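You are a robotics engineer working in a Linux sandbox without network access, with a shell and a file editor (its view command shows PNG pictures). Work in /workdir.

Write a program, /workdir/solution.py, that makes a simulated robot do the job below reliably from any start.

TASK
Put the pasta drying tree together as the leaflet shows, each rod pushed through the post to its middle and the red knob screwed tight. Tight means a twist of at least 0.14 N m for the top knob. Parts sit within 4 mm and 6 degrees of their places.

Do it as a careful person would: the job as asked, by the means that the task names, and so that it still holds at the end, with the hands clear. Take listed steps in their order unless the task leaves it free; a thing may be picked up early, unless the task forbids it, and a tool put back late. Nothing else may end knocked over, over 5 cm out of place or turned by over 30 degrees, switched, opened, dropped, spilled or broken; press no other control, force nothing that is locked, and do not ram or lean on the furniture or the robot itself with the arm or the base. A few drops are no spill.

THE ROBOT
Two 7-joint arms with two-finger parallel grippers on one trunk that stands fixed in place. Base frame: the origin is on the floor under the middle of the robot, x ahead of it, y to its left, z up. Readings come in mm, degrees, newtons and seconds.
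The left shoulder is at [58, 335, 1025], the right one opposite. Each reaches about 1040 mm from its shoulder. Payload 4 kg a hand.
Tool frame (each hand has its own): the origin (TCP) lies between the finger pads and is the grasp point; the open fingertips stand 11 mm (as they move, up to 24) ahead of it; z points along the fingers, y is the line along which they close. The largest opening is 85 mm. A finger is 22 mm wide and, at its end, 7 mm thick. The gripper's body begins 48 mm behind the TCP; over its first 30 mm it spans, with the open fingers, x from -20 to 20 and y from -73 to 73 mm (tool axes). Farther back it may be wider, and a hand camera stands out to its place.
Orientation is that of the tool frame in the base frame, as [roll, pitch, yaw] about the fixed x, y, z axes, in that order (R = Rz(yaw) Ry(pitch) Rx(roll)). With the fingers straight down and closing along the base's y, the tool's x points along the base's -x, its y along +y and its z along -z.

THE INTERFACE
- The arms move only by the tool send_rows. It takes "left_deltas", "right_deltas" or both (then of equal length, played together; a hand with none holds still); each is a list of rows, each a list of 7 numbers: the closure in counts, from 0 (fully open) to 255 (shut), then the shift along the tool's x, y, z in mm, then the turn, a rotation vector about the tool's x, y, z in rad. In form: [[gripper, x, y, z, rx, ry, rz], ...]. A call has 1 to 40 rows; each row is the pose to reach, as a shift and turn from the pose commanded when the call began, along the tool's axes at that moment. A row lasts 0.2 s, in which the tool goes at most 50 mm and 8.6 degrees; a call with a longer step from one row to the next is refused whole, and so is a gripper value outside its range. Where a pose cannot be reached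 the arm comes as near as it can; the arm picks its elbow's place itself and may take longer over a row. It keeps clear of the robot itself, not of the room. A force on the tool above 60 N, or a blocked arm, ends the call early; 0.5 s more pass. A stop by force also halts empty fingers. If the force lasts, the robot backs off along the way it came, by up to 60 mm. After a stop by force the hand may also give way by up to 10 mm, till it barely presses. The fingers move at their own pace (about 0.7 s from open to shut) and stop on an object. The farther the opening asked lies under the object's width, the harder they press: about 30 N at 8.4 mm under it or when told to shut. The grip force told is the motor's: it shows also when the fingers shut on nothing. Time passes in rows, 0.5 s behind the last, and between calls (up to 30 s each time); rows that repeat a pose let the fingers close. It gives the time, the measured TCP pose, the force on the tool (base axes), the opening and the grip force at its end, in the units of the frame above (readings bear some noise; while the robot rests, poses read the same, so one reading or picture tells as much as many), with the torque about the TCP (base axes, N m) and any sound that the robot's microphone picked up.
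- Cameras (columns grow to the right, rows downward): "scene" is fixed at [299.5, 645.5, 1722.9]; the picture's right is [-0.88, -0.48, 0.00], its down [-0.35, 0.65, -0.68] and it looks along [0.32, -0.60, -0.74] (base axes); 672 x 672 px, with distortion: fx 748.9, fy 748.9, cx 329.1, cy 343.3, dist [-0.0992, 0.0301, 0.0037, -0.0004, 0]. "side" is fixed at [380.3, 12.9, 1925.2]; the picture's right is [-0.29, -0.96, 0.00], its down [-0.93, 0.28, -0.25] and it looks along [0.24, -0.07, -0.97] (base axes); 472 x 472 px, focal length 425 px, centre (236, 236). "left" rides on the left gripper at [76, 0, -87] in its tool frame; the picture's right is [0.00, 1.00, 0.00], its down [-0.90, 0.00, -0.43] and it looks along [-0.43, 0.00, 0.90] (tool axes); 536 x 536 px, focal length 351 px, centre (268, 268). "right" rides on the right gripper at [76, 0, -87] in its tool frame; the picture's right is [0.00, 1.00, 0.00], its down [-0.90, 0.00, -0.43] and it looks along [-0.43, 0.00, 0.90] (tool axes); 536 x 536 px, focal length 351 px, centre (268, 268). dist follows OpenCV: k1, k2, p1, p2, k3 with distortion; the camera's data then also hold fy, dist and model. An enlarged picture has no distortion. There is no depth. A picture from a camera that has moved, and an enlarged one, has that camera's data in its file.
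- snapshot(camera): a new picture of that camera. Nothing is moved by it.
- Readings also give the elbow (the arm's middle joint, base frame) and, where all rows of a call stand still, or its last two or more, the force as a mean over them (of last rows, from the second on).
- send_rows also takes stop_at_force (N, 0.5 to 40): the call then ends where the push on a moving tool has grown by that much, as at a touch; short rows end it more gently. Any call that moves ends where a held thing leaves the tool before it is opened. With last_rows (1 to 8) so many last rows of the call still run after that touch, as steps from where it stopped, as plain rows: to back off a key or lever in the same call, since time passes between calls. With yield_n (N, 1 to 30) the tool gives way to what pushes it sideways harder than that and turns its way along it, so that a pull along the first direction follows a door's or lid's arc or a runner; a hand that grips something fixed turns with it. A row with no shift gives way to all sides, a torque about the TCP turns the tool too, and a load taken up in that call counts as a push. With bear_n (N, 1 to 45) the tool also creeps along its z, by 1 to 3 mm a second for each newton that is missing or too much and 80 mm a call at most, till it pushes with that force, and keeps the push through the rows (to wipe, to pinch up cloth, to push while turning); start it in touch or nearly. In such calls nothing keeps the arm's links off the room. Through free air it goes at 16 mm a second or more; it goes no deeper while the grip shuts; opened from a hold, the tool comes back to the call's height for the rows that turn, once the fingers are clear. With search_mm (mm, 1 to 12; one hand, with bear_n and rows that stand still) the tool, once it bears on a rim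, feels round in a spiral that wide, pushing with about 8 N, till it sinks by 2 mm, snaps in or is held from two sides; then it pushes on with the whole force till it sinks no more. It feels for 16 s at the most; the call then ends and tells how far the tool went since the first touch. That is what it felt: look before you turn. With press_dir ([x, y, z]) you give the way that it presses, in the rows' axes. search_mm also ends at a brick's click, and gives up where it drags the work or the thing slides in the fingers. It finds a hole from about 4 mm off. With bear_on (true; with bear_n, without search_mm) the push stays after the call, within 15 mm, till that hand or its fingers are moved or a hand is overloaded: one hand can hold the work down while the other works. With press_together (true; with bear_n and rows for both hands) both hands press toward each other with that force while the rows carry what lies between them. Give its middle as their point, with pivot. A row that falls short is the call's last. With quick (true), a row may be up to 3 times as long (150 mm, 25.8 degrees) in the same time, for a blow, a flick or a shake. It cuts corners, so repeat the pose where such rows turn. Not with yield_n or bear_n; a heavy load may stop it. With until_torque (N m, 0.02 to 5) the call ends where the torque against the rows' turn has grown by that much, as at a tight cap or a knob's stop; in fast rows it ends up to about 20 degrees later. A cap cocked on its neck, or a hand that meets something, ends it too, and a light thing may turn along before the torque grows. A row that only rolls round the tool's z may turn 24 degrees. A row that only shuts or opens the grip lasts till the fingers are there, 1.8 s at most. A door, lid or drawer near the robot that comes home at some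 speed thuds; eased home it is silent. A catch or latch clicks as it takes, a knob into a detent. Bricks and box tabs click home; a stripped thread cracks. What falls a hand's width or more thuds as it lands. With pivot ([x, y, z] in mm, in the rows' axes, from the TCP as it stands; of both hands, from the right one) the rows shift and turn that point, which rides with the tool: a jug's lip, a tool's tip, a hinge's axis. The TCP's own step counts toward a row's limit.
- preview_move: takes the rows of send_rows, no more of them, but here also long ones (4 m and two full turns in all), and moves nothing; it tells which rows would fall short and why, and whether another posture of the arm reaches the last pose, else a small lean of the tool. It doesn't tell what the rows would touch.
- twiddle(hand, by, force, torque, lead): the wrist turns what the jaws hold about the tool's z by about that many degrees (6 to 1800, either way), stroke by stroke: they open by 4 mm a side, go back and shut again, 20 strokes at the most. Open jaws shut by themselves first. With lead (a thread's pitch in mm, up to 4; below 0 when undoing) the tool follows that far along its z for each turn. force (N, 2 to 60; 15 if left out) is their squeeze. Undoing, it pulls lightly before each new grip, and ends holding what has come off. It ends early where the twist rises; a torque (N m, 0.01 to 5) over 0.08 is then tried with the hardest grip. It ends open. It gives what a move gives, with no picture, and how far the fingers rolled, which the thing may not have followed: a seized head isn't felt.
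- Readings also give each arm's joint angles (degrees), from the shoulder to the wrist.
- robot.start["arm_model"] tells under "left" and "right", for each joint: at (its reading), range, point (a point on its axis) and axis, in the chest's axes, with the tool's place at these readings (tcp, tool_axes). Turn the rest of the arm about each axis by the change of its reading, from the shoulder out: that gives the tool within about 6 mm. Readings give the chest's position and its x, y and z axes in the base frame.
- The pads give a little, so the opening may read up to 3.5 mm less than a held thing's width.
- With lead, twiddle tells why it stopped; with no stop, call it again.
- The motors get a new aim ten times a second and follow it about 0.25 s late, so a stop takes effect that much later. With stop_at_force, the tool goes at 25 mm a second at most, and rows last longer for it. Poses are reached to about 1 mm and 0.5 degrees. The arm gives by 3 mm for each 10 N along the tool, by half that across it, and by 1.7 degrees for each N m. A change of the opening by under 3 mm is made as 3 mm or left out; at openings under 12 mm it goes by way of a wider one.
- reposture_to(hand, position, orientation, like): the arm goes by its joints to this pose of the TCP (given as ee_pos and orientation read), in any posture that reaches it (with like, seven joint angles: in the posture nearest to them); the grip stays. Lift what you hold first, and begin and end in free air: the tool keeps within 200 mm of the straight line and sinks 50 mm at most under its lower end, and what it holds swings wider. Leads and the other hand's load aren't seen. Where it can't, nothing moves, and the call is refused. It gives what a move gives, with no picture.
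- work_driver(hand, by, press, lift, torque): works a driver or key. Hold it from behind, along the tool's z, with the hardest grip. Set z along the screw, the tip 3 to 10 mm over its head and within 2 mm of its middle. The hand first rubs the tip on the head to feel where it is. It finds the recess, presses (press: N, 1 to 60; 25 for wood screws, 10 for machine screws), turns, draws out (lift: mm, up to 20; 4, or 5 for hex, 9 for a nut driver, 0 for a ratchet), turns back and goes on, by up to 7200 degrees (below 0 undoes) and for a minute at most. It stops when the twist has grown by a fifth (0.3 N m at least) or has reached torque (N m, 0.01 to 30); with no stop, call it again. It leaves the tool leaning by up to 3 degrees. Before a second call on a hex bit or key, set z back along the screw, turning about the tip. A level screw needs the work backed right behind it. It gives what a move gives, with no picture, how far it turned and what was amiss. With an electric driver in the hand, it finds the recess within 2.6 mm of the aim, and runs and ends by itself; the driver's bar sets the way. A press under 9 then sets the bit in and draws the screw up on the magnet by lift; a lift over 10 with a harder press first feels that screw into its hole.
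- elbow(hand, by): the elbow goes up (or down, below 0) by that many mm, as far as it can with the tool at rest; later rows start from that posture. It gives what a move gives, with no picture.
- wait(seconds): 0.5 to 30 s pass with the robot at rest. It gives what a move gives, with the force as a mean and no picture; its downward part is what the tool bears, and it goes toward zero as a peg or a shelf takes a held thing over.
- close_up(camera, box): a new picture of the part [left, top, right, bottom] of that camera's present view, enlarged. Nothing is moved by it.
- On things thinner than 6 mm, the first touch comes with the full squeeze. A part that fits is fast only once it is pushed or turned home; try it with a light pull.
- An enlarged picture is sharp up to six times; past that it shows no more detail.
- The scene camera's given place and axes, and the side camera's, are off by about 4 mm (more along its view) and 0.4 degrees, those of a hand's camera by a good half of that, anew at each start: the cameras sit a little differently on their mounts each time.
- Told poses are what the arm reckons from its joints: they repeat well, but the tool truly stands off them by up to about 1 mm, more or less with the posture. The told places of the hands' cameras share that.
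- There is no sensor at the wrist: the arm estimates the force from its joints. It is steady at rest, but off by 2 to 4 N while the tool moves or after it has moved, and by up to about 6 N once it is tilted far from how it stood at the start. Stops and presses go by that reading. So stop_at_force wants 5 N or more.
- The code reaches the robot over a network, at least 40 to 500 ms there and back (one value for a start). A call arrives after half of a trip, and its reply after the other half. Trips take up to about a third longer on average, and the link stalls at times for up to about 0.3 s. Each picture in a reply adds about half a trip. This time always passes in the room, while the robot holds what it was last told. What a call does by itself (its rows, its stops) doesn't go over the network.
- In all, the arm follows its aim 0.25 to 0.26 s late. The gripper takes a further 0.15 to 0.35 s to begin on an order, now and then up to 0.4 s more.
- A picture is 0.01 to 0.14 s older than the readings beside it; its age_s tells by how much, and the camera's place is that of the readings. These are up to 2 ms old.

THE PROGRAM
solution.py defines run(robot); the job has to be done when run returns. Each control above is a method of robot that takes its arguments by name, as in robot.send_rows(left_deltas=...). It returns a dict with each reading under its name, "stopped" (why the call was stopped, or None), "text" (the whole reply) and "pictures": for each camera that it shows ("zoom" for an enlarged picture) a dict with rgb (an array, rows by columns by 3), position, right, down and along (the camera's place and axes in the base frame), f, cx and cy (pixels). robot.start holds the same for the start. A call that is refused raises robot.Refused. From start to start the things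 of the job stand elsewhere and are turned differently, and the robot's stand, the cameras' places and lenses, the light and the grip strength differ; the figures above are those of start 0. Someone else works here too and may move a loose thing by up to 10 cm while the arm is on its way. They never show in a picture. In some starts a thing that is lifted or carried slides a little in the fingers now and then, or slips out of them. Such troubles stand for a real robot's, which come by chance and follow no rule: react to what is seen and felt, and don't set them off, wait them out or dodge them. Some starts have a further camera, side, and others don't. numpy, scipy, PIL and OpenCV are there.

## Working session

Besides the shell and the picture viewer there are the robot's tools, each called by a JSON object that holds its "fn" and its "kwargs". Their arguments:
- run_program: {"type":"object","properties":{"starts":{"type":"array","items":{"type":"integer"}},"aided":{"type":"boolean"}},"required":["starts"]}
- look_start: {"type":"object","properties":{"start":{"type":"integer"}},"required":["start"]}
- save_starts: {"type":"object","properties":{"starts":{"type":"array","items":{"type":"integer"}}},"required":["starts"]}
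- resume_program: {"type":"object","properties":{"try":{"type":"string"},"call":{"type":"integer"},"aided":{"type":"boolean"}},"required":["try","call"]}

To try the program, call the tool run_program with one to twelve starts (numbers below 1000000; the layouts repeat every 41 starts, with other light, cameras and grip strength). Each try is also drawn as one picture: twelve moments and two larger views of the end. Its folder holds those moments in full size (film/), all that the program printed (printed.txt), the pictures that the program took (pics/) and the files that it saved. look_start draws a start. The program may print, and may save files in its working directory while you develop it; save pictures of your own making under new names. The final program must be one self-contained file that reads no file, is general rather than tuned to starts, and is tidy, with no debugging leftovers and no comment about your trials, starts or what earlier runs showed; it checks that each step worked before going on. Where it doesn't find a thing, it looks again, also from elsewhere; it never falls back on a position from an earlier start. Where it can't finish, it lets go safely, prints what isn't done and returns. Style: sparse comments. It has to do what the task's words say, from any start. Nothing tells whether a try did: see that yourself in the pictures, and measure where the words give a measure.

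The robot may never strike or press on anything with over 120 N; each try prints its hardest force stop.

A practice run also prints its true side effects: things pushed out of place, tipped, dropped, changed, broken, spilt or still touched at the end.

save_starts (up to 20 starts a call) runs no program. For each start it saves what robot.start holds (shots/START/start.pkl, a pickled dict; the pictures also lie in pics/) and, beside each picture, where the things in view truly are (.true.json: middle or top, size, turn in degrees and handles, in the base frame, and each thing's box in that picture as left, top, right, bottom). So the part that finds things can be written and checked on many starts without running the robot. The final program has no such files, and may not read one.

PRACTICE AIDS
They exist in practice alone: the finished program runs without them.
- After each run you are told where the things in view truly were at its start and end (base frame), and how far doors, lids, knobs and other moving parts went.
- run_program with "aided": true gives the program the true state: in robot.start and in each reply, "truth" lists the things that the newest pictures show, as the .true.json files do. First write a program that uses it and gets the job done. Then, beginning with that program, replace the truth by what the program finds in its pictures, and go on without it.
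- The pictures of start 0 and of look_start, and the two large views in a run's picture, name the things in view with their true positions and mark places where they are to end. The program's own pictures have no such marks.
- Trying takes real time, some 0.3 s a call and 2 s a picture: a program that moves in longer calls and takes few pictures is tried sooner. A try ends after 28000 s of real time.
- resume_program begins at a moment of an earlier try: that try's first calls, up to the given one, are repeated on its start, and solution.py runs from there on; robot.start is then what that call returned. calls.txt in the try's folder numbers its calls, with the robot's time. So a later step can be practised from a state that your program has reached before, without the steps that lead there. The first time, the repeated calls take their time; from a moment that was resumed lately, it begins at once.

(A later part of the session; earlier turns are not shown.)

```bash
cd /workdir && wc -l src/*.py dev/*.py && cat src/a_geo.py src/b_parts.py
```

```text
   183 src/a_geo.py
   173 src/b_parts.py
   199 src/c_arm.py
   240 src/d_vis.py
   232 src/e_find.py
   284 src/f_scene.py
   564 src/g_job.py
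   135 dev/base.py
    39 dev/corpus.py
   133 dev/debug.py
    11 dev/ed.py
    13 dev/k0.py
    10 dev/k1.py
    13 dev/m.py
    26 dev/off.py
    11 dev/t1.py
    15 dev/t2.py
     9 dev/t3.py
    23 dev/t_all.py
    18 dev/t_cal.py
    80 dev/t_fake.py
    14 dev/t_foot.py
    20 dev/t_gauge.py
    29 dev/t_knob.py
    34 dev/t_meas.py
    20 dev/t_rod.py
    25 dev/t_slide.py
    16 dev/tab.py
    53 dev/x_tight.py
  2622 total
"""Puts the pasta drying tree together: post into the foot, eight rods from the bottom up, knob on top."""
import itertools
import warnings
from collections import namedtuple
from contextlib import suppress
from functools import partial

import cv2
import numpy as np
from scipy.spatial.transform import Rotation

warnings.filterwarnings('ignore', 'Gimbal lock')

X, Y, UP = np.eye(3)

# Sizes in mm. A part's frame has z along its axis: the foot's and a board's lie in their top faces,
# the post's and the knob's in their lower ends, a rod's in its middle.
TABLE = 740.0
BOARD_HALF, BOARD_HEIGHT, CRADLE_HEIGHT = (150.0, 130.0), 10.0, 14.0
FOOT_HALF, FOOT_HEIGHT, SOCKET_DEPTH = 80.0, 30.0, 24.0
POST_HALF, POST_LENGTH, STUD = 16.0, 250.0, 12.0
HOLES = [85.0 + 20 * i for i in range(8)]
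ROD_HALF, ROD_RADIUS = 140.0, 5.0
KNOB_RADIUS, KNOB_WAIST, KNOB_HEIGHT, THREAD = 18.0, 24.0, 40.0, 1.25
KNOB_NECK = [(0, 12), (14.3, 12)]
KNOB_HEAD = [(14.3, 12), (19, 17.4), (30, 18), (37, 14.2), (40, 7)]


class Trouble(Exception):
    """A step didn't work out."""


class NoWay(Trouble):
    """A hand can't get to a pose."""


class Missing(Trouble):
    """A part isn't where it was looked for."""


# ---------------------------------------------------------------- geometry

def unit(v):
    v = np.asarray(v, float)
    return v / np.linalg.norm(v, axis=-1, keepdims=True)


def heading(angle):
    return np.array([np.cos(np.radians(angle)), np.sin(np.radians(angle)), 0.0])


def bearing(v):
    return np.degrees(np.arctan2(v[1], v[0]))


def wrap(angle, period=360):
    return (angle + period / 2) % period - period / 2


def turn(axis, angle):
    return Rotation.from_rotvec(unit(axis) * np.radians(angle)).as_matrix()


def pose(place=(0, 0, 0), axes=np.eye(3)):
    T = np.eye(4)
    T[:3, :3], T[:3, 3] = axes, place
    return T


def frame(place, z, x=(.001, 0, -1)):
    z = unit(z)
    x = unit(x - np.dot(x, z) * z)
    return pose(place, np.column_stack([x, np.cross(z, x), z]))


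def stance(place, course, pitch):
    """A tool pose that points along a course, pitched down, with the camera on top."""
    c, s = np.cos(np.radians(pitch)), np.sin(np.radians(pitch))
    return frame(place, c * heading(course) - s * UP, s * heading(course) + c * UP)


def inv(T):
    return np.linalg.inv(T)


def apply(T, points):
    return np.asarray(points, float) @ T[:3, :3].T + T[:3, 3]


def shifted(T, shift):
    return pose(T[:3, 3] + shift, T[:3, :3])


def along(T, distance):
    return shifted(T, distance * T[:3, 2])


def turned(T, axis, angle, pivot):
    R = turn(axis, angle)
    return pose(pivot - R @ pivot, R) @ T


def nudged(T, twist):
    """T moved by a shift (mm) and a turn (degrees) in its own axes."""
    return T @ pose(twist[:3], Rotation.from_rotvec(np.radians(twist[3:6])).as_matrix())


def twist_between(A, B):
    D = inv(A) @ B
    return np.r_[D[:3, 3], np.degrees(Rotation.from_matrix(D[:3, :3]).as_rotvec())]


def apart(A, B):
    twist = twist_between(A, B)
    return np.linalg.norm(twist[:3]), np.linalg.norm(twist[3:])


def tilt(T):
    return np.degrees(np.arccos(np.clip(T[2, 2], -1, 1)))


def squared_up(T, like):
    """The quarter turn of an upright frame that comes nearest to another frame."""
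    course = bearing(like[:3, 0])
    return pose(T[:3, 3], turn(UP, course + wrap(bearing(T[:3, 0]) - course, 90)))


def between(start, stops, step, angle, ease=False):
    poses = []
    for stop in stops:
        far, wide = apart(start, stop)
        n = max(1, int(np.ceil(max(far / step, wide / angle) * (1.6 if ease else 1))))
        shares = np.arange(1, n + 1) / n
        twist = twist_between(start, stop)
        poses += [nudged(start, twist * share) for share in ((1 - np.cos(np.pi * shares)) / 2 if ease else shares)]
        start = stop
    return poses


def block(T, low, high):
    low, high = np.array(low, float), np.array(high, float)
    return T @ pose((low + high) / 2), np.abs(high - low) / 2


def placed(T, blocks, growth=0.0):
    return [(T @ B, half + growth) for B, half in blocks]


def skin(blocks, spacing=9.0):
    """Points on the edges and faces of boxes; coarser on big ones."""
    points = []
    for T, half in blocks:
        pitch = max(spacing, half.min() / 2)
        grid = np.array(list(itertools.product(*[np.linspace(-h, h, int(2 * h / pitch) + 2) for h in half])))
        points.append(apply(T, grid[(np.abs(grid) > half - 1e-6).any(1)]))
    return np.vstack(points)


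def clearance(poses, points, blocks, most=60.0):
    """For each pose, the least distance from the points that ride on it to any of the boxes."""
    centre = (points.min(0) + points.max(0)) / 2
    radius = np.linalg.norm(points - centre, axis=1).max()
    least = np.full(len(poses), most)
    for T, half in blocks:
        local = inv(T) @ np.asarray(poses)
        near = np.linalg.norm(np.maximum(np.abs(local[:, :3, :3] @ centre + local[:, :3, 3]) - half, 0), axis=1)
        near = near < radius + least
        if near.any():
            gaps = np.abs(local[near, :3, :3] @ points.T + local[near, :3, 3:]) - half[:, None]
            least[near] = np.minimum(least[near], gaps.max(1).min(1))
    return least


def unhidden(eye, points, blocks):
    free = np.ones(len(points), bool)
    for T, half in blocks:
        start = apply(inv(T), eye)
        if (np.abs(start) > half + 3).any():
            way = apply(inv(T), points) - start + 1e-9
            a, b = (-half - 1 - start) / way, (half + 1 - start) / way
            enter, leave = np.minimum(a, b).max(1), np.maximum(a, b).min(1)
            free &= ~((enter < leave) & (enter > 0) & (enter < 1))
    return free
# ---------------------------------------------------------------- parts

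# How a hand holds a part that stands upright: at what height, pitched how far, how deep between the pads
# and how far off the part's axis.
Hold = namedtuple('Hold', 'height pitch sink rise', defaults=(12.0, 0.0))


def gripping(hold, spin):
    return along(stance(hold.height * UP - hold.rise * heading(spin), spin, hold.pitch), -hold.sink)


def stroke(a, b, spacing=6.0, trim=2.0):
    """Rows of point and tangent along a straight edge."""
    a, b = np.array(a, float), np.array(b, float)
    length = np.linalg.norm(b - a)
    steps = np.linspace(trim, length - trim, int(length / spacing) + 2)[:, None]
    return np.hstack([a + steps * unit(b - a), 0 * steps + unit(b - a)])


def ring(centre, u, v, radius, n=12):
    a = np.linspace(0, 2 * np.pi, n, endpoint=False)[:, None]
    return np.hstack([centre + radius * (np.cos(a) * u + np.sin(a) * v), np.cos(a) * v - np.sin(a) * u])


def box_edges(box, eye, spacings):
    corners, edges = np.array(box, float), []
    facing = np.array([eye < corners[0], eye > corners[1]])
    for k, spacing in enumerate(spacings):
        i, j = (k + 1) % 3, (k + 2) % 3
        for s, t in itertools.product((0, 1), repeat=2):
            if spacing and (facing[s, i] or facing[t, j]):
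                a, b = corners.copy()
                a[i], a[j] = b[i], b[j] = corners[s, i], corners[t, j]
                edges.append(stroke(a, b, spacing))
    return np.vstack(edges)


def hole_axis(i):
    return X if i % 2 else Y


class Part:
    """A thing with a pose, boxes that enclose it, and the edges that it shows to an eye in its own frame."""
    centre, boxes, askew = 0.0, [], 5.0
    give = (3, .4, 3, .4, 4, .6)

    def __init__(self, T):
        self.pose = T

    @property
    def middle(self):
        return apply(self.pose, self.centre * UP)

    @property
    def axis(self):
        return self.pose[:3, 2]

    def blocks(self, T=None):
        return [block(self.pose if T is None else T, low, high) for low, high in self.boxes]

    def corners(self, T=None):
        return apply(self.pose if T is None else T, list(itertools.product(*zip(*self.boxes[0]))))

    def frames(self):
        return [self.pose]

    def settle(self):
        """Lays a part that nearly rests on a level surface right onto it."""
        T = self.frames()[0]
        upward = max(np.vstack([T[:3, :3].T, -T[:3, :3].T]), key=lambda v: v[2])
        lean = np.degrees(np.arccos(min(upward[2], 1)))
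        if lean < self.askew:
            T = turned(T, np.cross(upward, UP) + 1e-9, lean, self.middle)
            drop = min(TABLE + np.array(self.levels) - self.corners(T)[:, 2].min(), key=abs)
            self.pose = shifted(T, drop * UP) if abs(drop) < 5.5 else self.pose


class Foot(Part):
    name, play = 'foot', (2, 2, .3, 0, 0, 1)
    boxes = [((-FOOT_HALF, -FOOT_HALF, -FOOT_HEIGHT), (FOOT_HALF, FOOT_HALF, 0))]

    def outline(self, eye):
        return box_edges(self.boxes[0], eye, (6, 6, 6))


class Board(Part):
    boxes = [(-np.r_[BOARD_HALF, BOARD_HEIGHT], np.r_[BOARD_HALF, 0])]
    boxes += [((x - 7, -48, 0), (x + 7, 122, 20)) for x in (-80, 80)]

    def outline(self, eye):
        return box_edges(self.boxes[0], eye, (10, 10, 0))


class Post(Part):
    name, centre, width, opening, levels = 'post', POST_LENGTH / 2, 2 * POST_HALF, 58.0, (0, BOARD_HEIGHT)
    boxes = [((-POST_HALF, -POST_HALF, 0), (POST_HALF, POST_HALF, POST_LENGTH)),
             ((-4, -4, POST_LENGTH), (4, 4, POST_LENGTH + STUD))]
    play = (2, 2, .5, .4, .4, 1)
    spins = (0, 90, 180, 270)
    slips = (0, 12, 1.5), (2, 18, 1.5), (4, 14, .7)
    holds = [Hold(115, 0), Hold(100, 0), Hold(125, -8), Hold(150, -15), Hold(125, 20), Hold(140, 40),
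             Hold(150, 140), Hold(150, 160), Hold(170, 180), Hold(110, -40), Hold(110, -25), Hold(110, 205)]

    def outline(self, eye):
        edges = [box_edges(self.boxes[0], eye, (3, 3, 6))]
        for i, height in enumerate(HOLES):
            out = hole_axis(i) * np.sign(eye @ hole_axis(i))
            centre = POST_HALF * out + height * UP
            if unit(eye - centre) @ out > .4:
                edges.append(ring(centre, UP, np.cross(out, UP), 5.5))
        return np.vstack(edges)


class Rod(Part):
    name, width, opening, askew = 'rod', 2 * ROD_RADIUS, 28.0, 1.5
    levels = (0, BOARD_HEIGHT, BOARD_HEIGHT + CRADLE_HEIGHT)
    boxes = [((-ROD_RADIUS, -ROD_RADIUS, -ROD_HALF), (ROD_RADIUS, ROD_RADIUS, ROD_HALF))]
    spins = (0, -15, 15, -30, 30)
    slips = (0, 12, 1), (4, 20, .4)
    holds = [Hold(height, pitch, 12, rise) for rise in (0, 7, 13) for height in (-45, -65, -100) for pitch in (-50, -38)]
    pushes = [Hold(height, -50) for height in (-45, -80, -115, 70, 10)]
    pushes += [Hold(-127, pitch) for pitch in (-78, -65, -55)] + [Hold(-110, pitch) for pitch in (-30, 0)]

    def frames(self):
        return [frame(self.middle, s * self.axis) for s in (1, -1)]

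    def outline(self, eye):
        toward = unit(eye * [1, 1, 0])
        across = np.cross(UP, toward)
        edges = [stroke(s * ROD_RADIUS * across - ROD_HALF * UP, s * ROD_RADIUS * across + ROD_HALF * UP, 6, 5)
                 for s in (-1, 1)]
        for s in (-1, 1):
            rims = [s * ROD_HALF * UP + t * 3 * toward for t in (-1, 1)]
            rims += [s * (ROD_HALF - 3) * UP + t * ROD_RADIUS * toward for t in (-1, 1)]
            rim = max(rims, key=lambda p: s * (p[2] - eye[2]) / (np.linalg.norm(eye[:2]) - p @ toward))
            edges.append(stroke(rim - 1.5 * across, rim + 1.5 * across, .5, 0))
        return np.vstack(edges)


class Knob(Part):
    name, centre, width, opening, askew = 'knob', 22.0, 2 * KNOB_RADIUS, 52.0, 8.0
    levels = (0, BOARD_HEIGHT, FOOT_HEIGHT)
    boxes = [((-KNOB_RADIUS, -KNOB_RADIUS, 0), (KNOB_RADIUS, KNOB_RADIUS, KNOB_HEIGHT))]
    give = (3, .4, 3, 2, 4, .6)
    spins = range(0, 360, 15)
    slips = (0, 12, 1.5), (2, 18, 1.5), (4, 36, 4)
    holds = [Hold(KNOB_WAIST, pitch) for pitch in (55, 45, 35, 65, 25, 15, 5, 125, 135, 145, 115, 155, 165, 175)]
    holds += [Hold(KNOB_WAIST - 3, pitch) for pitch in (210, 220, 235, -30, -40, -55, -15, 195)]
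    rims = [np.vstack([ring(z * UP, X, Y, radius, 36)[:, :3] for z, radius in profile])
            for profile in (KNOB_NECK, KNOB_HEAD)]

    def frames(self):
        return [frame(self.pose[:3, 3], self.axis)]

    def outline(self, eye):
        lens = inv(frame(eye, KNOB_WAIST * UP - eye))

        def drawn(points):
            p = apply(lens, points)
            return (p[:, :2] / p[:, 2:] * np.linalg.norm(eye)).astype(np.float32)
        hulls = [rims[cv2.convexHull(drawn(rims), returnPoints=False)[:, 0]] for rims in self.rims]
        edges = []
        for hull, other in (hulls, hulls[::-1]):
            loop = np.vstack([hull, hull[:1]])
            run = np.r_[0, np.cumsum(np.linalg.norm(np.diff(drawn(loop), axis=0), axis=1) + 1e-6)]
            at = np.arange(0, run[-1], 1.5)
            k = np.searchsorted(run, at, 'right') - 1
            way = loop[k + 1] - loop[k]
            points = loop[k] + way * ((at - run[k]) / np.diff(run)[k])[:, None]
            border = drawn(other)
            clear = [cv2.pointPolygonTest(border, p.tolist(), True) < -1 for p in drawn(points)]
            edges.append(np.hstack([points, unit(way + 1e-9)])[clear])
        return np.vstack(edges)
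```

```bash
cd /workdir && cat src/c_arm.py src/f_scene.py
```

```text
# ---------------------------------------------------------------- arms

UPPER_ARM, FOREARM, HAND = 420.8, 314.4, 309.5
LIMITS = np.array([[-170, 170], [-121, 121], [-150, 150], [10, 140], [-140, 140], [-112, 112], [-168, 168]])
SIGNS = {'left': np.array([-1, 1, 1, 1, 1, 1, 1]), 'right': np.array([1, 1, -1, 1, -1, 1, -1])}
CAMERA = pose((76, 0, -87), np.array([[0, 1, 0], [-.9026, 0, -.4305], [-.4305, 0, .9026]]).T)
WIDE = 85.0


def aim(target, course, elevation, distance, roll=0.0):
    """A tool pose whose camera looks down at a target, which shows a little above the picture's middle."""
    sight = stance(target, course, elevation)[:3, 2]
    T = stance(target - distance * sight, course, elevation + 11)
    return turned(frame(T[:3, 3], T[:3, 2], T[:3, 1]), sight, roll, T[:3, 3]) @ inv(CAMERA)


def link(a, b, radius):
    return block(frame(a, b - a), (-radius, -radius, 0), (radius, radius, np.linalg.norm(b - a)))


def hand_blocks(gap):
    tip, y, span = 24 - 13 * (gap / WIDE) ** 2, gap / 2, 62 + 13 * gap / WIDE
    boxes = [((-20, -span, -98), (20, span, -50)), ((-38, -38, -160), (38, 38, -85)),
             ((-57, -22, -120), (-35, 22, -80)), ((66, -14, -114), (97, 14, -82)),
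             ((35, -50, -160), (80, 50, -138)), ((-50, -50, -360), (50, 50, -160))]
    for s in (-1, 1):
        boxes += [((-11, s * y, tip - 12), (11, s * (y + 8), tip)),
                  ((-11, s * y, tip - 48), (11, s * (y + 14), tip - 12)),
                  ((-19, s * y, tip - 70), (19, s * (y + 32), tip - 48))]
    return [block(np.eye(4), a, b) for a, b in boxes]


def zyz(M):
    return np.stack([np.arctan2(M[:, 1, 2], M[:, 0, 2]), np.arccos(np.clip(M[:, 2, 2], -1, 1)),
                     np.arctan2(M[:, 2, 1], -M[:, 2, 0])], -1)


class Arm:
    def __init__(self, robot, name, readings):
        self.robot, self.name, self.readings = robot, name, readings
        self.side = 1 if name == 'left' else -1
        self.shoulder = np.array(readings['chest position']) + [60, 332 * self.side, 0]
        self.rest = stance([470, 470 * self.side, 1090], -15 * self.side, 55)
        self.goal, self.opening = self.pose, WIDE
        self.mount = np.eye(4)
        self.held = self.grip = self.source = self.exit = None
        self.barred = []

    def read(self, key):
        return np.array(self.readings[f'{self.name}_{key}'], float)

    @property
    def pose(self):
        return pose(self.read('ee_pos'), Rotation.from_euler('xyz', self.read('orientation'), degrees=True).as_matrix())

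    @property
    def gap(self):
        return float(self.read('finger_gap'))

    @property
    def joints(self):
        return self.read('joint angles')

    @property
    def cramped(self):
        return (np.clip(self.joints, *LIMITS.T) != self.joints).any()

    def grips(self, part):
        return -4 < self.gap - part.width < 3

    def links(self, joints):
        """For rows of joint angles, the frames at the far ends of the upper arm, the forearm and the hand."""
        angles, frames = joints * SIGNS[self.name], [np.tile(pose(self.shoulder), (len(joints), 1, 1))]
        for order, some, length in (('ZYZ', angles[:, :3], UPPER_ARM), ('Y', angles[:, 3:4], FOREARM),
                                    ('ZYZ', angles[:, 4:], HAND)):
            T = frames[-1].copy()
            T[:, :3, :3] = T[:, :3, :3] @ Rotation.from_euler(order, some, degrees=True).as_matrix()
            frames.append(T @ pose(length * UP))
        return frames[1], frames[2], frames[3] * [-1, -1, 1, 1]

    def postures(self, T):
        """Joint angles that reach T, and how comfortable each is (below 0: of no use)."""
        line = T[:3, 3] - HAND * T[:3, 2] - self.shoulder
        reach = np.linalg.norm(line)
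        bend = (reach ** 2 - UPPER_ARM ** 2 - FOREARM ** 2) / (2 * UPPER_ARM * FOREARM)
        if abs(bend) >= 1:
            return np.zeros((1, 7)), np.array([-99.0])
        axis = line / reach
        top = unit(UP - axis[2] * axis)
        swivel = np.radians(np.arange(-120, 121, 6))[:, None]
        run = (UPPER_ARM ** 2 + reach ** 2 - FOREARM ** 2) / (2 * reach)
        elbow = run * axis + np.sqrt(UPPER_ARM ** 2 - run ** 2) * (
            np.cos(swivel) * top + np.sin(swivel) * np.cross(axis, top))
        upper, fore = elbow / UPPER_ARM, (line - elbow) / FOREARM
        hinge = unit(np.cross(upper, fore))
        first = zyz(np.stack([np.cross(hinge, upper), hinge, upper], -1))
        wrist = zyz(np.stack([np.cross(hinge, fore), hinge, fore], 1) @ T[:3, :3] * [-1, -1, 1])
        joints = np.vstack([np.column_stack([first, np.full(len(first), np.arccos(bend)), w])
                            for w in (wrist, wrist * [1, -1, 1] + [np.pi, 0, np.pi])])
        joints = wrap(np.degrees(joints) * SIGNS[self.name])
        room = np.minimum(joints - LIMITS[:, 0], LIMITS[:, 1] - joints).min(1)
        return joints, np.minimum(room, np.tile(np.minimum(elbow[:, 2] + 100, elbow[:, 1] * self.side + 200), 2) / 5)

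    def comfort(self, *poses):
        return min(self.postures(T)[1].max() for T in poses)

    def ease(self, poses):
        """The postures for the first pose, and how comfortable the arm stays as it goes on through the others."""
        first, least = self.postures(poses[0])
        joints = first
        for T in poses[1:]:
            options, comfort = self.postures(T)
            nearest = np.linalg.norm(joints[:, None] - options, axis=2).argmin(1)
            joints, least = options[nearest], np.minimum(least, comfort[nearest])
        return first, least

    def shuns(self, *poses):
        """How often the hand has found no way to poses like these."""
        return sum((np.array(apart(T, barred)) < (45, 12)).all() for T in poses for barred in self.barred)

    def hand(self):
        """The hand's boxes in the tool's frame, with what it holds."""
        return hand_blocks(self.held.width) + self.held.blocks(self.grip) if self.held else hand_blocks(self.opening)

    def blocks(self):
        T = self.pose
        wrist, elbow = T[:3, 3] - HAND * T[:3, 2], self.read('elbow')
        return placed(T, hand_blocks(max(self.gap, 0))) + [link(elbow, wrist, 55), link(self.shoulder, elbow, 60)]

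    def carrying(self, T):
        """The tool pose that brings the held part to T."""
        return T @ inv(self.held.pose) @ self.goal

    def rows(self, poses):
        rows, last = [], np.zeros(3)
        for T in poses:
            twist = twist_between(self.goal, T)
            spin = np.radians(twist[3:])
            last = min(spin, spin - 2 * np.pi * unit(spin + 1e-12), key=lambda v: np.linalg.norm(v - last))
            rows.append([int(round(255 - 3 * self.opening)), *twist[:3].tolist(), *last.tolist()])
        return {self.name + '_deltas': rows}

    def note(self, reply, goal):
        self.readings.update(reply)
        self.goal = self.pose if reply['stopped'] or 'out of reach' in reply['text'] else goal
        if self.held and not self.grips(self.held):
            raise Trouble(f'the {self.held.name} slipped out of the {self.name} hand')
        if self.held:
            self.held.pose = self.pose @ self.grip
        return reply['stopped']

    def play(self, poses, **options):
        """Runs through the poses; returns why the arm was stopped, if it was."""
        for i in range(0, len(poses), 40):
            piece = poses[i:i + 40]
            stopped = self.note(self.robot.send_rows(**self.rows(piece), **options), piece[-1])
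            if stopped:
                return stopped
        return None

    def go(self, *stops, step=45.0):
        stopped = self.play(between(self.goal, stops, min(step, 35) if self.held else step, 8, ease=True))
        if stopped:
            raise Trouble(f'the {self.name} hand was stopped ({stopped})')
        if (np.array(apart(self.pose, stops[-1])) > (8, 4)).any():
            raise NoWay(f"the {self.name} hand didn't get where it was sent")

    def feel(self, stop, force, step=4.0):
        return self.play(between(self.goal, [stop], step, 2), stop_at_force=force)

    def jaws(self, opening):
        self.opening = opening
        self.play([self.goal])

    def bend(self, joints, goal=None):
        """Goes straight by the joints, in pieces along which the tool keeps near a line."""
        steps = np.linspace(self.joints, joints, 9)
        tools = self.links(steps)[2]
        path = tools[:, :3, 3]
        bow = np.linalg.norm(path - np.linspace(path[0], path[-1], 9), axis=1).max()
        if bow > 110 or path[:, 2].min() < path[[0, -1], 2].min() - 30 or np.ptp(steps, axis=0).max() > 90:
            self.bend(steps[4])
            return self.bend(joints, goal)
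        T = tools[-1] if goal is None else goal
        try:
            reply = self.robot.reposture_to(
                hand=self.name, position=T[:3, 3].tolist(), like=joints.tolist(),
                orientation=Rotation.from_matrix(T[:3, :3]).as_euler('xyz', degrees=True).tolist())
        except self.robot.Refused:
            raise NoWay(f"the {self.name} arm can't change its posture") from None
        if self.note(reply, T):
            raise Trouble(f'the {self.name} arm was stopped while it changed its posture')

    def follows(self, stops):
        for step, angle in ((70, 15), (140, 30), (300, 60)):
            poses = between(self.goal, stops, step, angle)
            if len(poses) <= 40:
                return 'fall short' not in self.robot.preview_move(**self.rows(poses))['text']
        return False
# ---------------------------------------------------------------- moving among the things

MARGIN, STANDOFF = 28.0, 80.0
Plan = namedtuple('Plan', 'cost arm part hold grip pick place lead')


def shifts(side):
    return [np.array([-back, out * side, up], float)
            for up, back, out in itertools.product((0, 50, 130, 260), (0, 110, 220), (0, 130))]


def detours(start, goal, side):
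    """Routes as lists of stops, the shortest first."""
    middle = nudged(start, twist_between(start, goal) / 2)
    routes = [(0, [goal])]
    for shift in shifts(side)[1:]:
        a, m, b = (shifted(T, shift) for T in (start, middle, goal))
        for stops in ([a, b, goal], [m, goal], [a, goal], [b, goal]):
            legs = np.diff([T[:3, 3] for T in [start] + stops], axis=0)
            routes.append((np.linalg.norm(legs, axis=1).sum() + 40 * len(stops) - shift[0], stops))
    return [stops for _, stops in sorted(routes, key=lambda route: route[0])]


def connect(start, goal, clear, tries, rng):
    """Postures that lead from one to another by clear, straight moves of the joints."""
    if clear(start, goal):
        return [goal]
    trees = [[start]], [[goal]]
    for n in range(tries):
        via = np.clip(start + rng.random() * (goal - start) + rng.normal(0, 10 + n / 6, 7), *LIMITS.T)
        if not clear(via, via):
            continue
        paths = [min(tree, key=lambda path: np.linalg.norm(path[-1] - via)) for tree in trees]
        joined = [clear(path[-1], via) for path in paths]
        if all(joined):
            rest, way = paths[0][1:] + [via] + paths[1][::-1], [start]
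            while rest:
                k = next(k for k in range(len(rest))[::-1] if not k or clear(way[-1], rest[k]))
                way, rest = way + [rest[k]], rest[k + 1:]
            return way[1:]
        for tree, path in itertools.compress(zip(trees, paths), joined):
            tree.append(path + [via])
    return []


class Scene:
    """What is known to stand where, and how the hands move and look among it."""

    def __init__(self, robot):
        self.robot = robot
        readings = dict(robot.start)
        self.arms = [Arm(robot, name, readings) for name in ('left', 'right')]
        self.foot = self.post = self.knob = None
        self.boards, self.loose, self.fitted = [], [], []
        self.table = block(pose(), (300, -1500, 0), (1600, 1500, TABLE))
        self.unseen = [block(pose(), (300, -1500, 0), (1600, 1500, TABLE + 80))]
        self.bounds = [block(pose(), (-600, -1500, 0), (1600, 1500, TABLE + 50)),
                       block(pose(), (-600, -1500, 1560), (1600, 1500, 2000)),
                       block(pose(), (-600, -1500, 0), (40, 1500, 2000))]
        self.bounds += [link(arm.shoulder * [1, 1, 0], arm.shoulder + 60 * UP, 60) for arm in self.arms]
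        self.rng = np.random.default_rng(0)

    def other(self, arm):
        return self.arms[arm is self.arms[0]]

    def parts(self):
        return [part for part in (self.foot, self.post, self.knob, *self.loose, *self.fitted) if part]

    def obstacles(self, *skip):
        return [self.table] + self.unseen + [
            box for thing in self.boards + self.parts() if thing not in skip for box in thing.blocks()]

    def around(self, arm):
        return self.obstacles(arm.held) + placed(np.eye(4), self.other(arm).blocks(), 15)

    def free(self, arm, start, stops, blocks):
        """Whether straight moves keep their distance; they may begin and end close to things."""
        poses = [start] + between(start, stops, 20, 5)
        room = clearance(poses, skin(arm.hand()), blocks)
        ramp = 3.0 * np.arange(len(poses))
        needed = np.minimum(MARGIN, np.minimum(room[0] + ramp, max(room[-1], 4) + ramp[::-1]) - 1)
        return (room >= needed).all() and arm.comfort(*poses[:0:-3]) > -8

    def room(self, arm, hand, joints, blocks):
        """How far an arm and its load stay from things and from itself, in each posture."""
        upper, fore, tool = arm.links(joints)
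        bone = np.arange(0, -301, -20)[:, None] * UP
        return np.min([clearance(tool, hand, blocks + self.bounds),
                       clearance(inv(upper) @ tool, hand, [link(0 * UP, -UPPER_ARM * UP, 55)]),
                       clearance(upper, bone, blocks, 115.0) - 55, clearance(fore, bone, blocks, 115.0) - 55], 0)

    def portals(self, arm, T, blocks):
        """Poses in free air near T."""
        hand = skin(arm.hand())
        near = [T, along(T, -60)] + [shifted(T, shift) for shift in sorted(shifts(arm.side), key=np.linalg.norm)[1:]]
        return (P for P in near if arm.comfort(P) > 0 and clearance([P], hand, blocks + self.bounds)[0] > MARGIN)

    def glide(self, arm, goal, then):
        """Takes a hand to a goal along straight lines, if the arm can follow them."""
        blocks = self.around(arm)
        routes = (stops for stops in detours(arm.goal, goal, arm.side)
                  if arm.comfort(*stops) > 0 and self.free(arm, arm.goal, stops, blocks))
        with suppress(NoWay):
            for stops in itertools.islice(routes, 4):
                if arm.follows(stops + then):
                    arm.go(*stops)
                    return True
        return False

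    def swing(self, arm, goal, then, keep_off, tries):
        """Takes a hand to a goal by the joints, into an easy posture."""
        blocks, hand = self.around(arm), skin(arm.hand())
        entries = (P for P in self.portals(arm, goal, blocks) if self.free(arm, P, [goal], blocks))
        for entry in itertools.islice(entries, 3):
            joints, comfort = arm.ease([entry] + between(entry, [goal] + then, 40, 10))
            room = self.room(arm, hand, joints, blocks + keep_off)
            merit = np.minimum(comfort, 25) + np.minimum(room, 50) / 2 - (
                np.abs(joints[:, [2, 4, 6]]).sum(1) + np.abs(joints - arm.joints).max(1)) / 15
            merit[(comfort <= 0) | (room < 10)] = -np.inf
            for _ in range(2):
                best = joints[merit.argmax()]
                with suppress(NoWay):
                    if merit.max() > -np.inf and self.reach(arm, best, entry, tries) and arm.follows([goal] + then):
                        if entry is not goal:
                            arm.go(goal)
                        return True
                merit[np.abs(joints - best).max(1) < 35] = -np.inf
        return False

    def reach(self, arm, joints, T, tries):
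        """Takes an arm out into free air and on by its joints to a posture there."""
        blocks, hand = self.around(arm), skin(arm.hand())
        exits = (P for P in self.portals(arm, arm.goal, blocks) if self.free(arm, arm.goal, [P], blocks))
        for P in itertools.islice(exits, 4):
            if P is arm.goal:
                break
            if arm.follows([P]):
                arm.go(P)
                break
        ends = np.array([arm.joints, joints])
        tight = self.room(arm, hand, ends, blocks)

        def clear(a, b):
            steps = np.linspace(a, b, int(np.abs(b - a).max() / 1.5) + 1)
            needed = np.minimum(MARGIN, (tight + np.abs(steps[:, None] - ends).max(2)).min(1) - 1)
            return all((self.room(arm, hand, steps[::k], blocks) >= needed[::k]).all() for k in (8, 1))
        way = connect(*ends, clear, tries, self.rng)
        for n, posture in enumerate(way, 1):
            arm.bend(posture, T if n == len(way) else None)
        return bool(way)

    def move(self, arm, goal, then=(), keep_off=(), tries=40):
        glide = partial(self.glide, arm, goal, list(then))
        swing = partial(self.swing, arm, goal, list(then), list(keep_off), tries)
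        near = (np.array(apart(arm.goal, goal)) < (150, 20)).all()
        return (near or arm.held) and glide() and not arm.cramped or swing() or glide()

    def travel(self, arm, goal, *then, keep_off=()):
        """Takes a hand to a goal, in a posture from which it can go on through the further poses."""
        other = self.other(arm)
        if self.move(arm, goal, then, keep_off):
            return
        if not other.held and other.exit is None and apart(other.goal, other.rest)[0] > 5:
            self.move(other, other.rest, tries=200)
        if not self.move(arm, goal, then, keep_off, 200):
            arm.barred.append(goal)
            raise NoWay(f'the {arm.name} hand finds no way')

    def leave(self, arm):
        if arm.exit is not None:
            goal, arm.exit = arm.exit, None
            arm.go(goal, step=20)

    def look(self, arm, points=None, things=None):
        """A picture from a hand, enlarged to the points."""
        if points is None:
            picture = self.robot.snapshot(camera=arm.name)['pictures'][arm.name]
        else:
            lens = self.robot.start['pictures'][arm.name]
            size = len(lens['rgb'])
            seen = apply(inv(arm.pose @ CAMERA), points)
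            uv = np.clip(size / 2 + lens['f'] * seen[:, :2] / np.maximum(seen[:, 2:], 20), 0, size)
            half = np.clip(np.ptp(uv, axis=0).max() / 2 + 16, size / 12, size / 2 - 1)
            middle = np.clip((uv.min(0) + uv.max(0)) / 2, half + .5, size - half - .5)
            box = np.r_[middle - half, middle + half].tolist()
            picture = self.robot.close_up(camera=arm.name, box=box)['pictures']['zoom']
        return View(picture, arm, self.arms + (self.parts() if things is None else things))

    def watch(self, arm, points, course, elevation, distance, skip=(), keep_off=(), roll=0.0):
        """Brings a camera to where it sees the points, as nearly as it can from the given side."""
        arm.opening = WIDE
        other, hand = self.other(arm), skin(arm.hand())
        busy = placed(np.eye(4), other.blocks() + list(keep_off), 15) if other.held or keep_off else []
        screens = self.obstacles(*skip) + (other.blocks() if busy else [])
        options = []
        for aside, rise, back in itertools.product(range(-60, 61, 15), (0, -8, 12, 25), (0, 70)):
            T = aim(points.mean(0), course + aside, min(elevation + rise, 75), distance + back, roll)
            comfort = arm.comfort(T)
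            if comfort > 3 and clearance([T], hand, self.obstacles() + self.bounds[1:] + busy)[0] > MARGIN + 2:
                hidden = 1 - unhidden((T @ CAMERA)[:3, 3], points, screens).mean()
                options.append((abs(aside) + 1.5 * abs(rise) + back / 5 + 150 * hidden - min(comfort, 20), T))
        for _ in range(min(len(options), 3)):
            _, T = min(options, key=lambda option: option[0] + 100 * arm.shuns(option[1]))
            try:
                return self.travel(arm, T, keep_off=keep_off)
            except NoWay:
                continue
        raise NoWay(f'the {arm.name} camera finds no place to look from')

    def usable(self, arm, hold, kind, frames, blocks, leads, spins=None):
        """The tool poses at which an arm can have this hold on a part in one of the frames, with their costs."""
        hand, found = skin(hand_blocks(kind.opening)), []
        for (T, lead), spin in itertools.product(zip(frames, leads), spins or kind.spins):
            tool = T @ gripping(hold, spin)
            if tool[2, 2] > .3 or abs(tool[2, 1]) > .55 and not spins:
                continue
            path = [tool, shifted(tool, lead / 2), shifted(tool, lead), along(tool, -STANDOFF / 2), along(tool, -STANDOFF)]
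            comfort = arm.comfort(*path[::2])
            if comfort > 0:
                room = clearance(path, hand, blocks, 12.0)
                if room.min() > .5:
                    cost = 40 * abs(tool[2, 1]) + 60 * arm.shuns(*path[2::2]) + max(-arm.side * tool[1, 3] - 100, 0) / 5
                    found.append((cost - min(comfort, 25) - room.min(), inv(tool) @ T, tool, lead))
        return found

    def choose(self, parts, spots, leads, holds=None, extra=()):
        """Which arm takes which part how, so that it can bring it to one of the spots from its lead."""
        kind, plans = type(parts[0]), []
        for rank, hold in enumerate(holds or kind.holds):
            if plans and min(plan.cost for plan in plans) < 5 * rank - 60:
                break
            for arm in self.arms:
                places = self.usable(arm, hold, kind, spots, self.obstacles(*parts) + list(extra), leads)
                for part in parts if places else ():
                    picks = self.usable(arm, hold, kind, part.frames(), self.obstacles(part) + list(extra), [20 * UP] * 2)
                    plans += [Plan(5 * rank + a + b + np.dot(apart(pick, place), (.03, .1)),
                                   arm, part, hold, grip, pick, place, lead)
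                              for a, grip, pick, _ in picks for b, _, place, lead in places]
        return min(plans, key=lambda plan: plan.cost, default=None)

    def grasp(self, plan):
        """Looks at a part once more from close by, and closes the jaws on it."""
        arm, part = plan.arm, plan.part
        part.pose = before = plan.pick @ plan.grip
        arm.opening = part.opening
        self.travel(arm, along(plan.pick, -STANDOFF), plan.pick)
        if refit([self.look(arm, part.corners())], part, 12, 4 * (part is not self.knob))[0] < .4:
            raise Trouble(f"the {part.name} isn't where it was")
        if apart(before, part.pose)[0] > 10:
            raise Trouble(f'the {part.name} has moved')
        self.close_on(arm, part, part.pose @ inv(plan.grip), plan.hold.rise > 10)
        arm.source = part.pose

    def close_on(self, arm, part, tool, low=False):
        arm.exit = arm.goal
        arm.go(along(tool, -35))
        if arm.feel(tool, 8) or low and arm.feel(shifted(tool, -6 * UP), 6, 1):
            if apart(arm.pose, tool)[0] > 8:
                raise Trouble(f'the {arm.name} hand met something on its way to the {part.name}')
            arm.go(shifted(arm.goal, 1.5 * UP))
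        arm.jaws(0)
        if not arm.grips(part):
            arm.jaws(part.opening)
            raise Trouble(f'the {arm.name} hand missed the {part.name}')
        arm.held, arm.grip = part, inv(arm.pose) @ part.pose

    def bring(self, plan):
        """Takes the part and carries it to its lead."""
        arm = plan.arm
        self.grasp(plan)
        arm.exit = None
        arm.go(shifted(arm.goal, 20 * UP), step=12)
        self.travel(arm, shifted(plan.place, plan.lead), plan.place)
        arm.exit = arm.goal

    def release(self, arm):
        part, arm.held = arm.held, None
        arm.jaws(part.opening)
        arm.exit = along(arm.goal, -STANDOFF)
        self.leave(arm)

    def set_down(self, arm, tool):
        arm.feel(shifted(tool, -1.5 * UP), 5, 3)
        self.release(arm)
```

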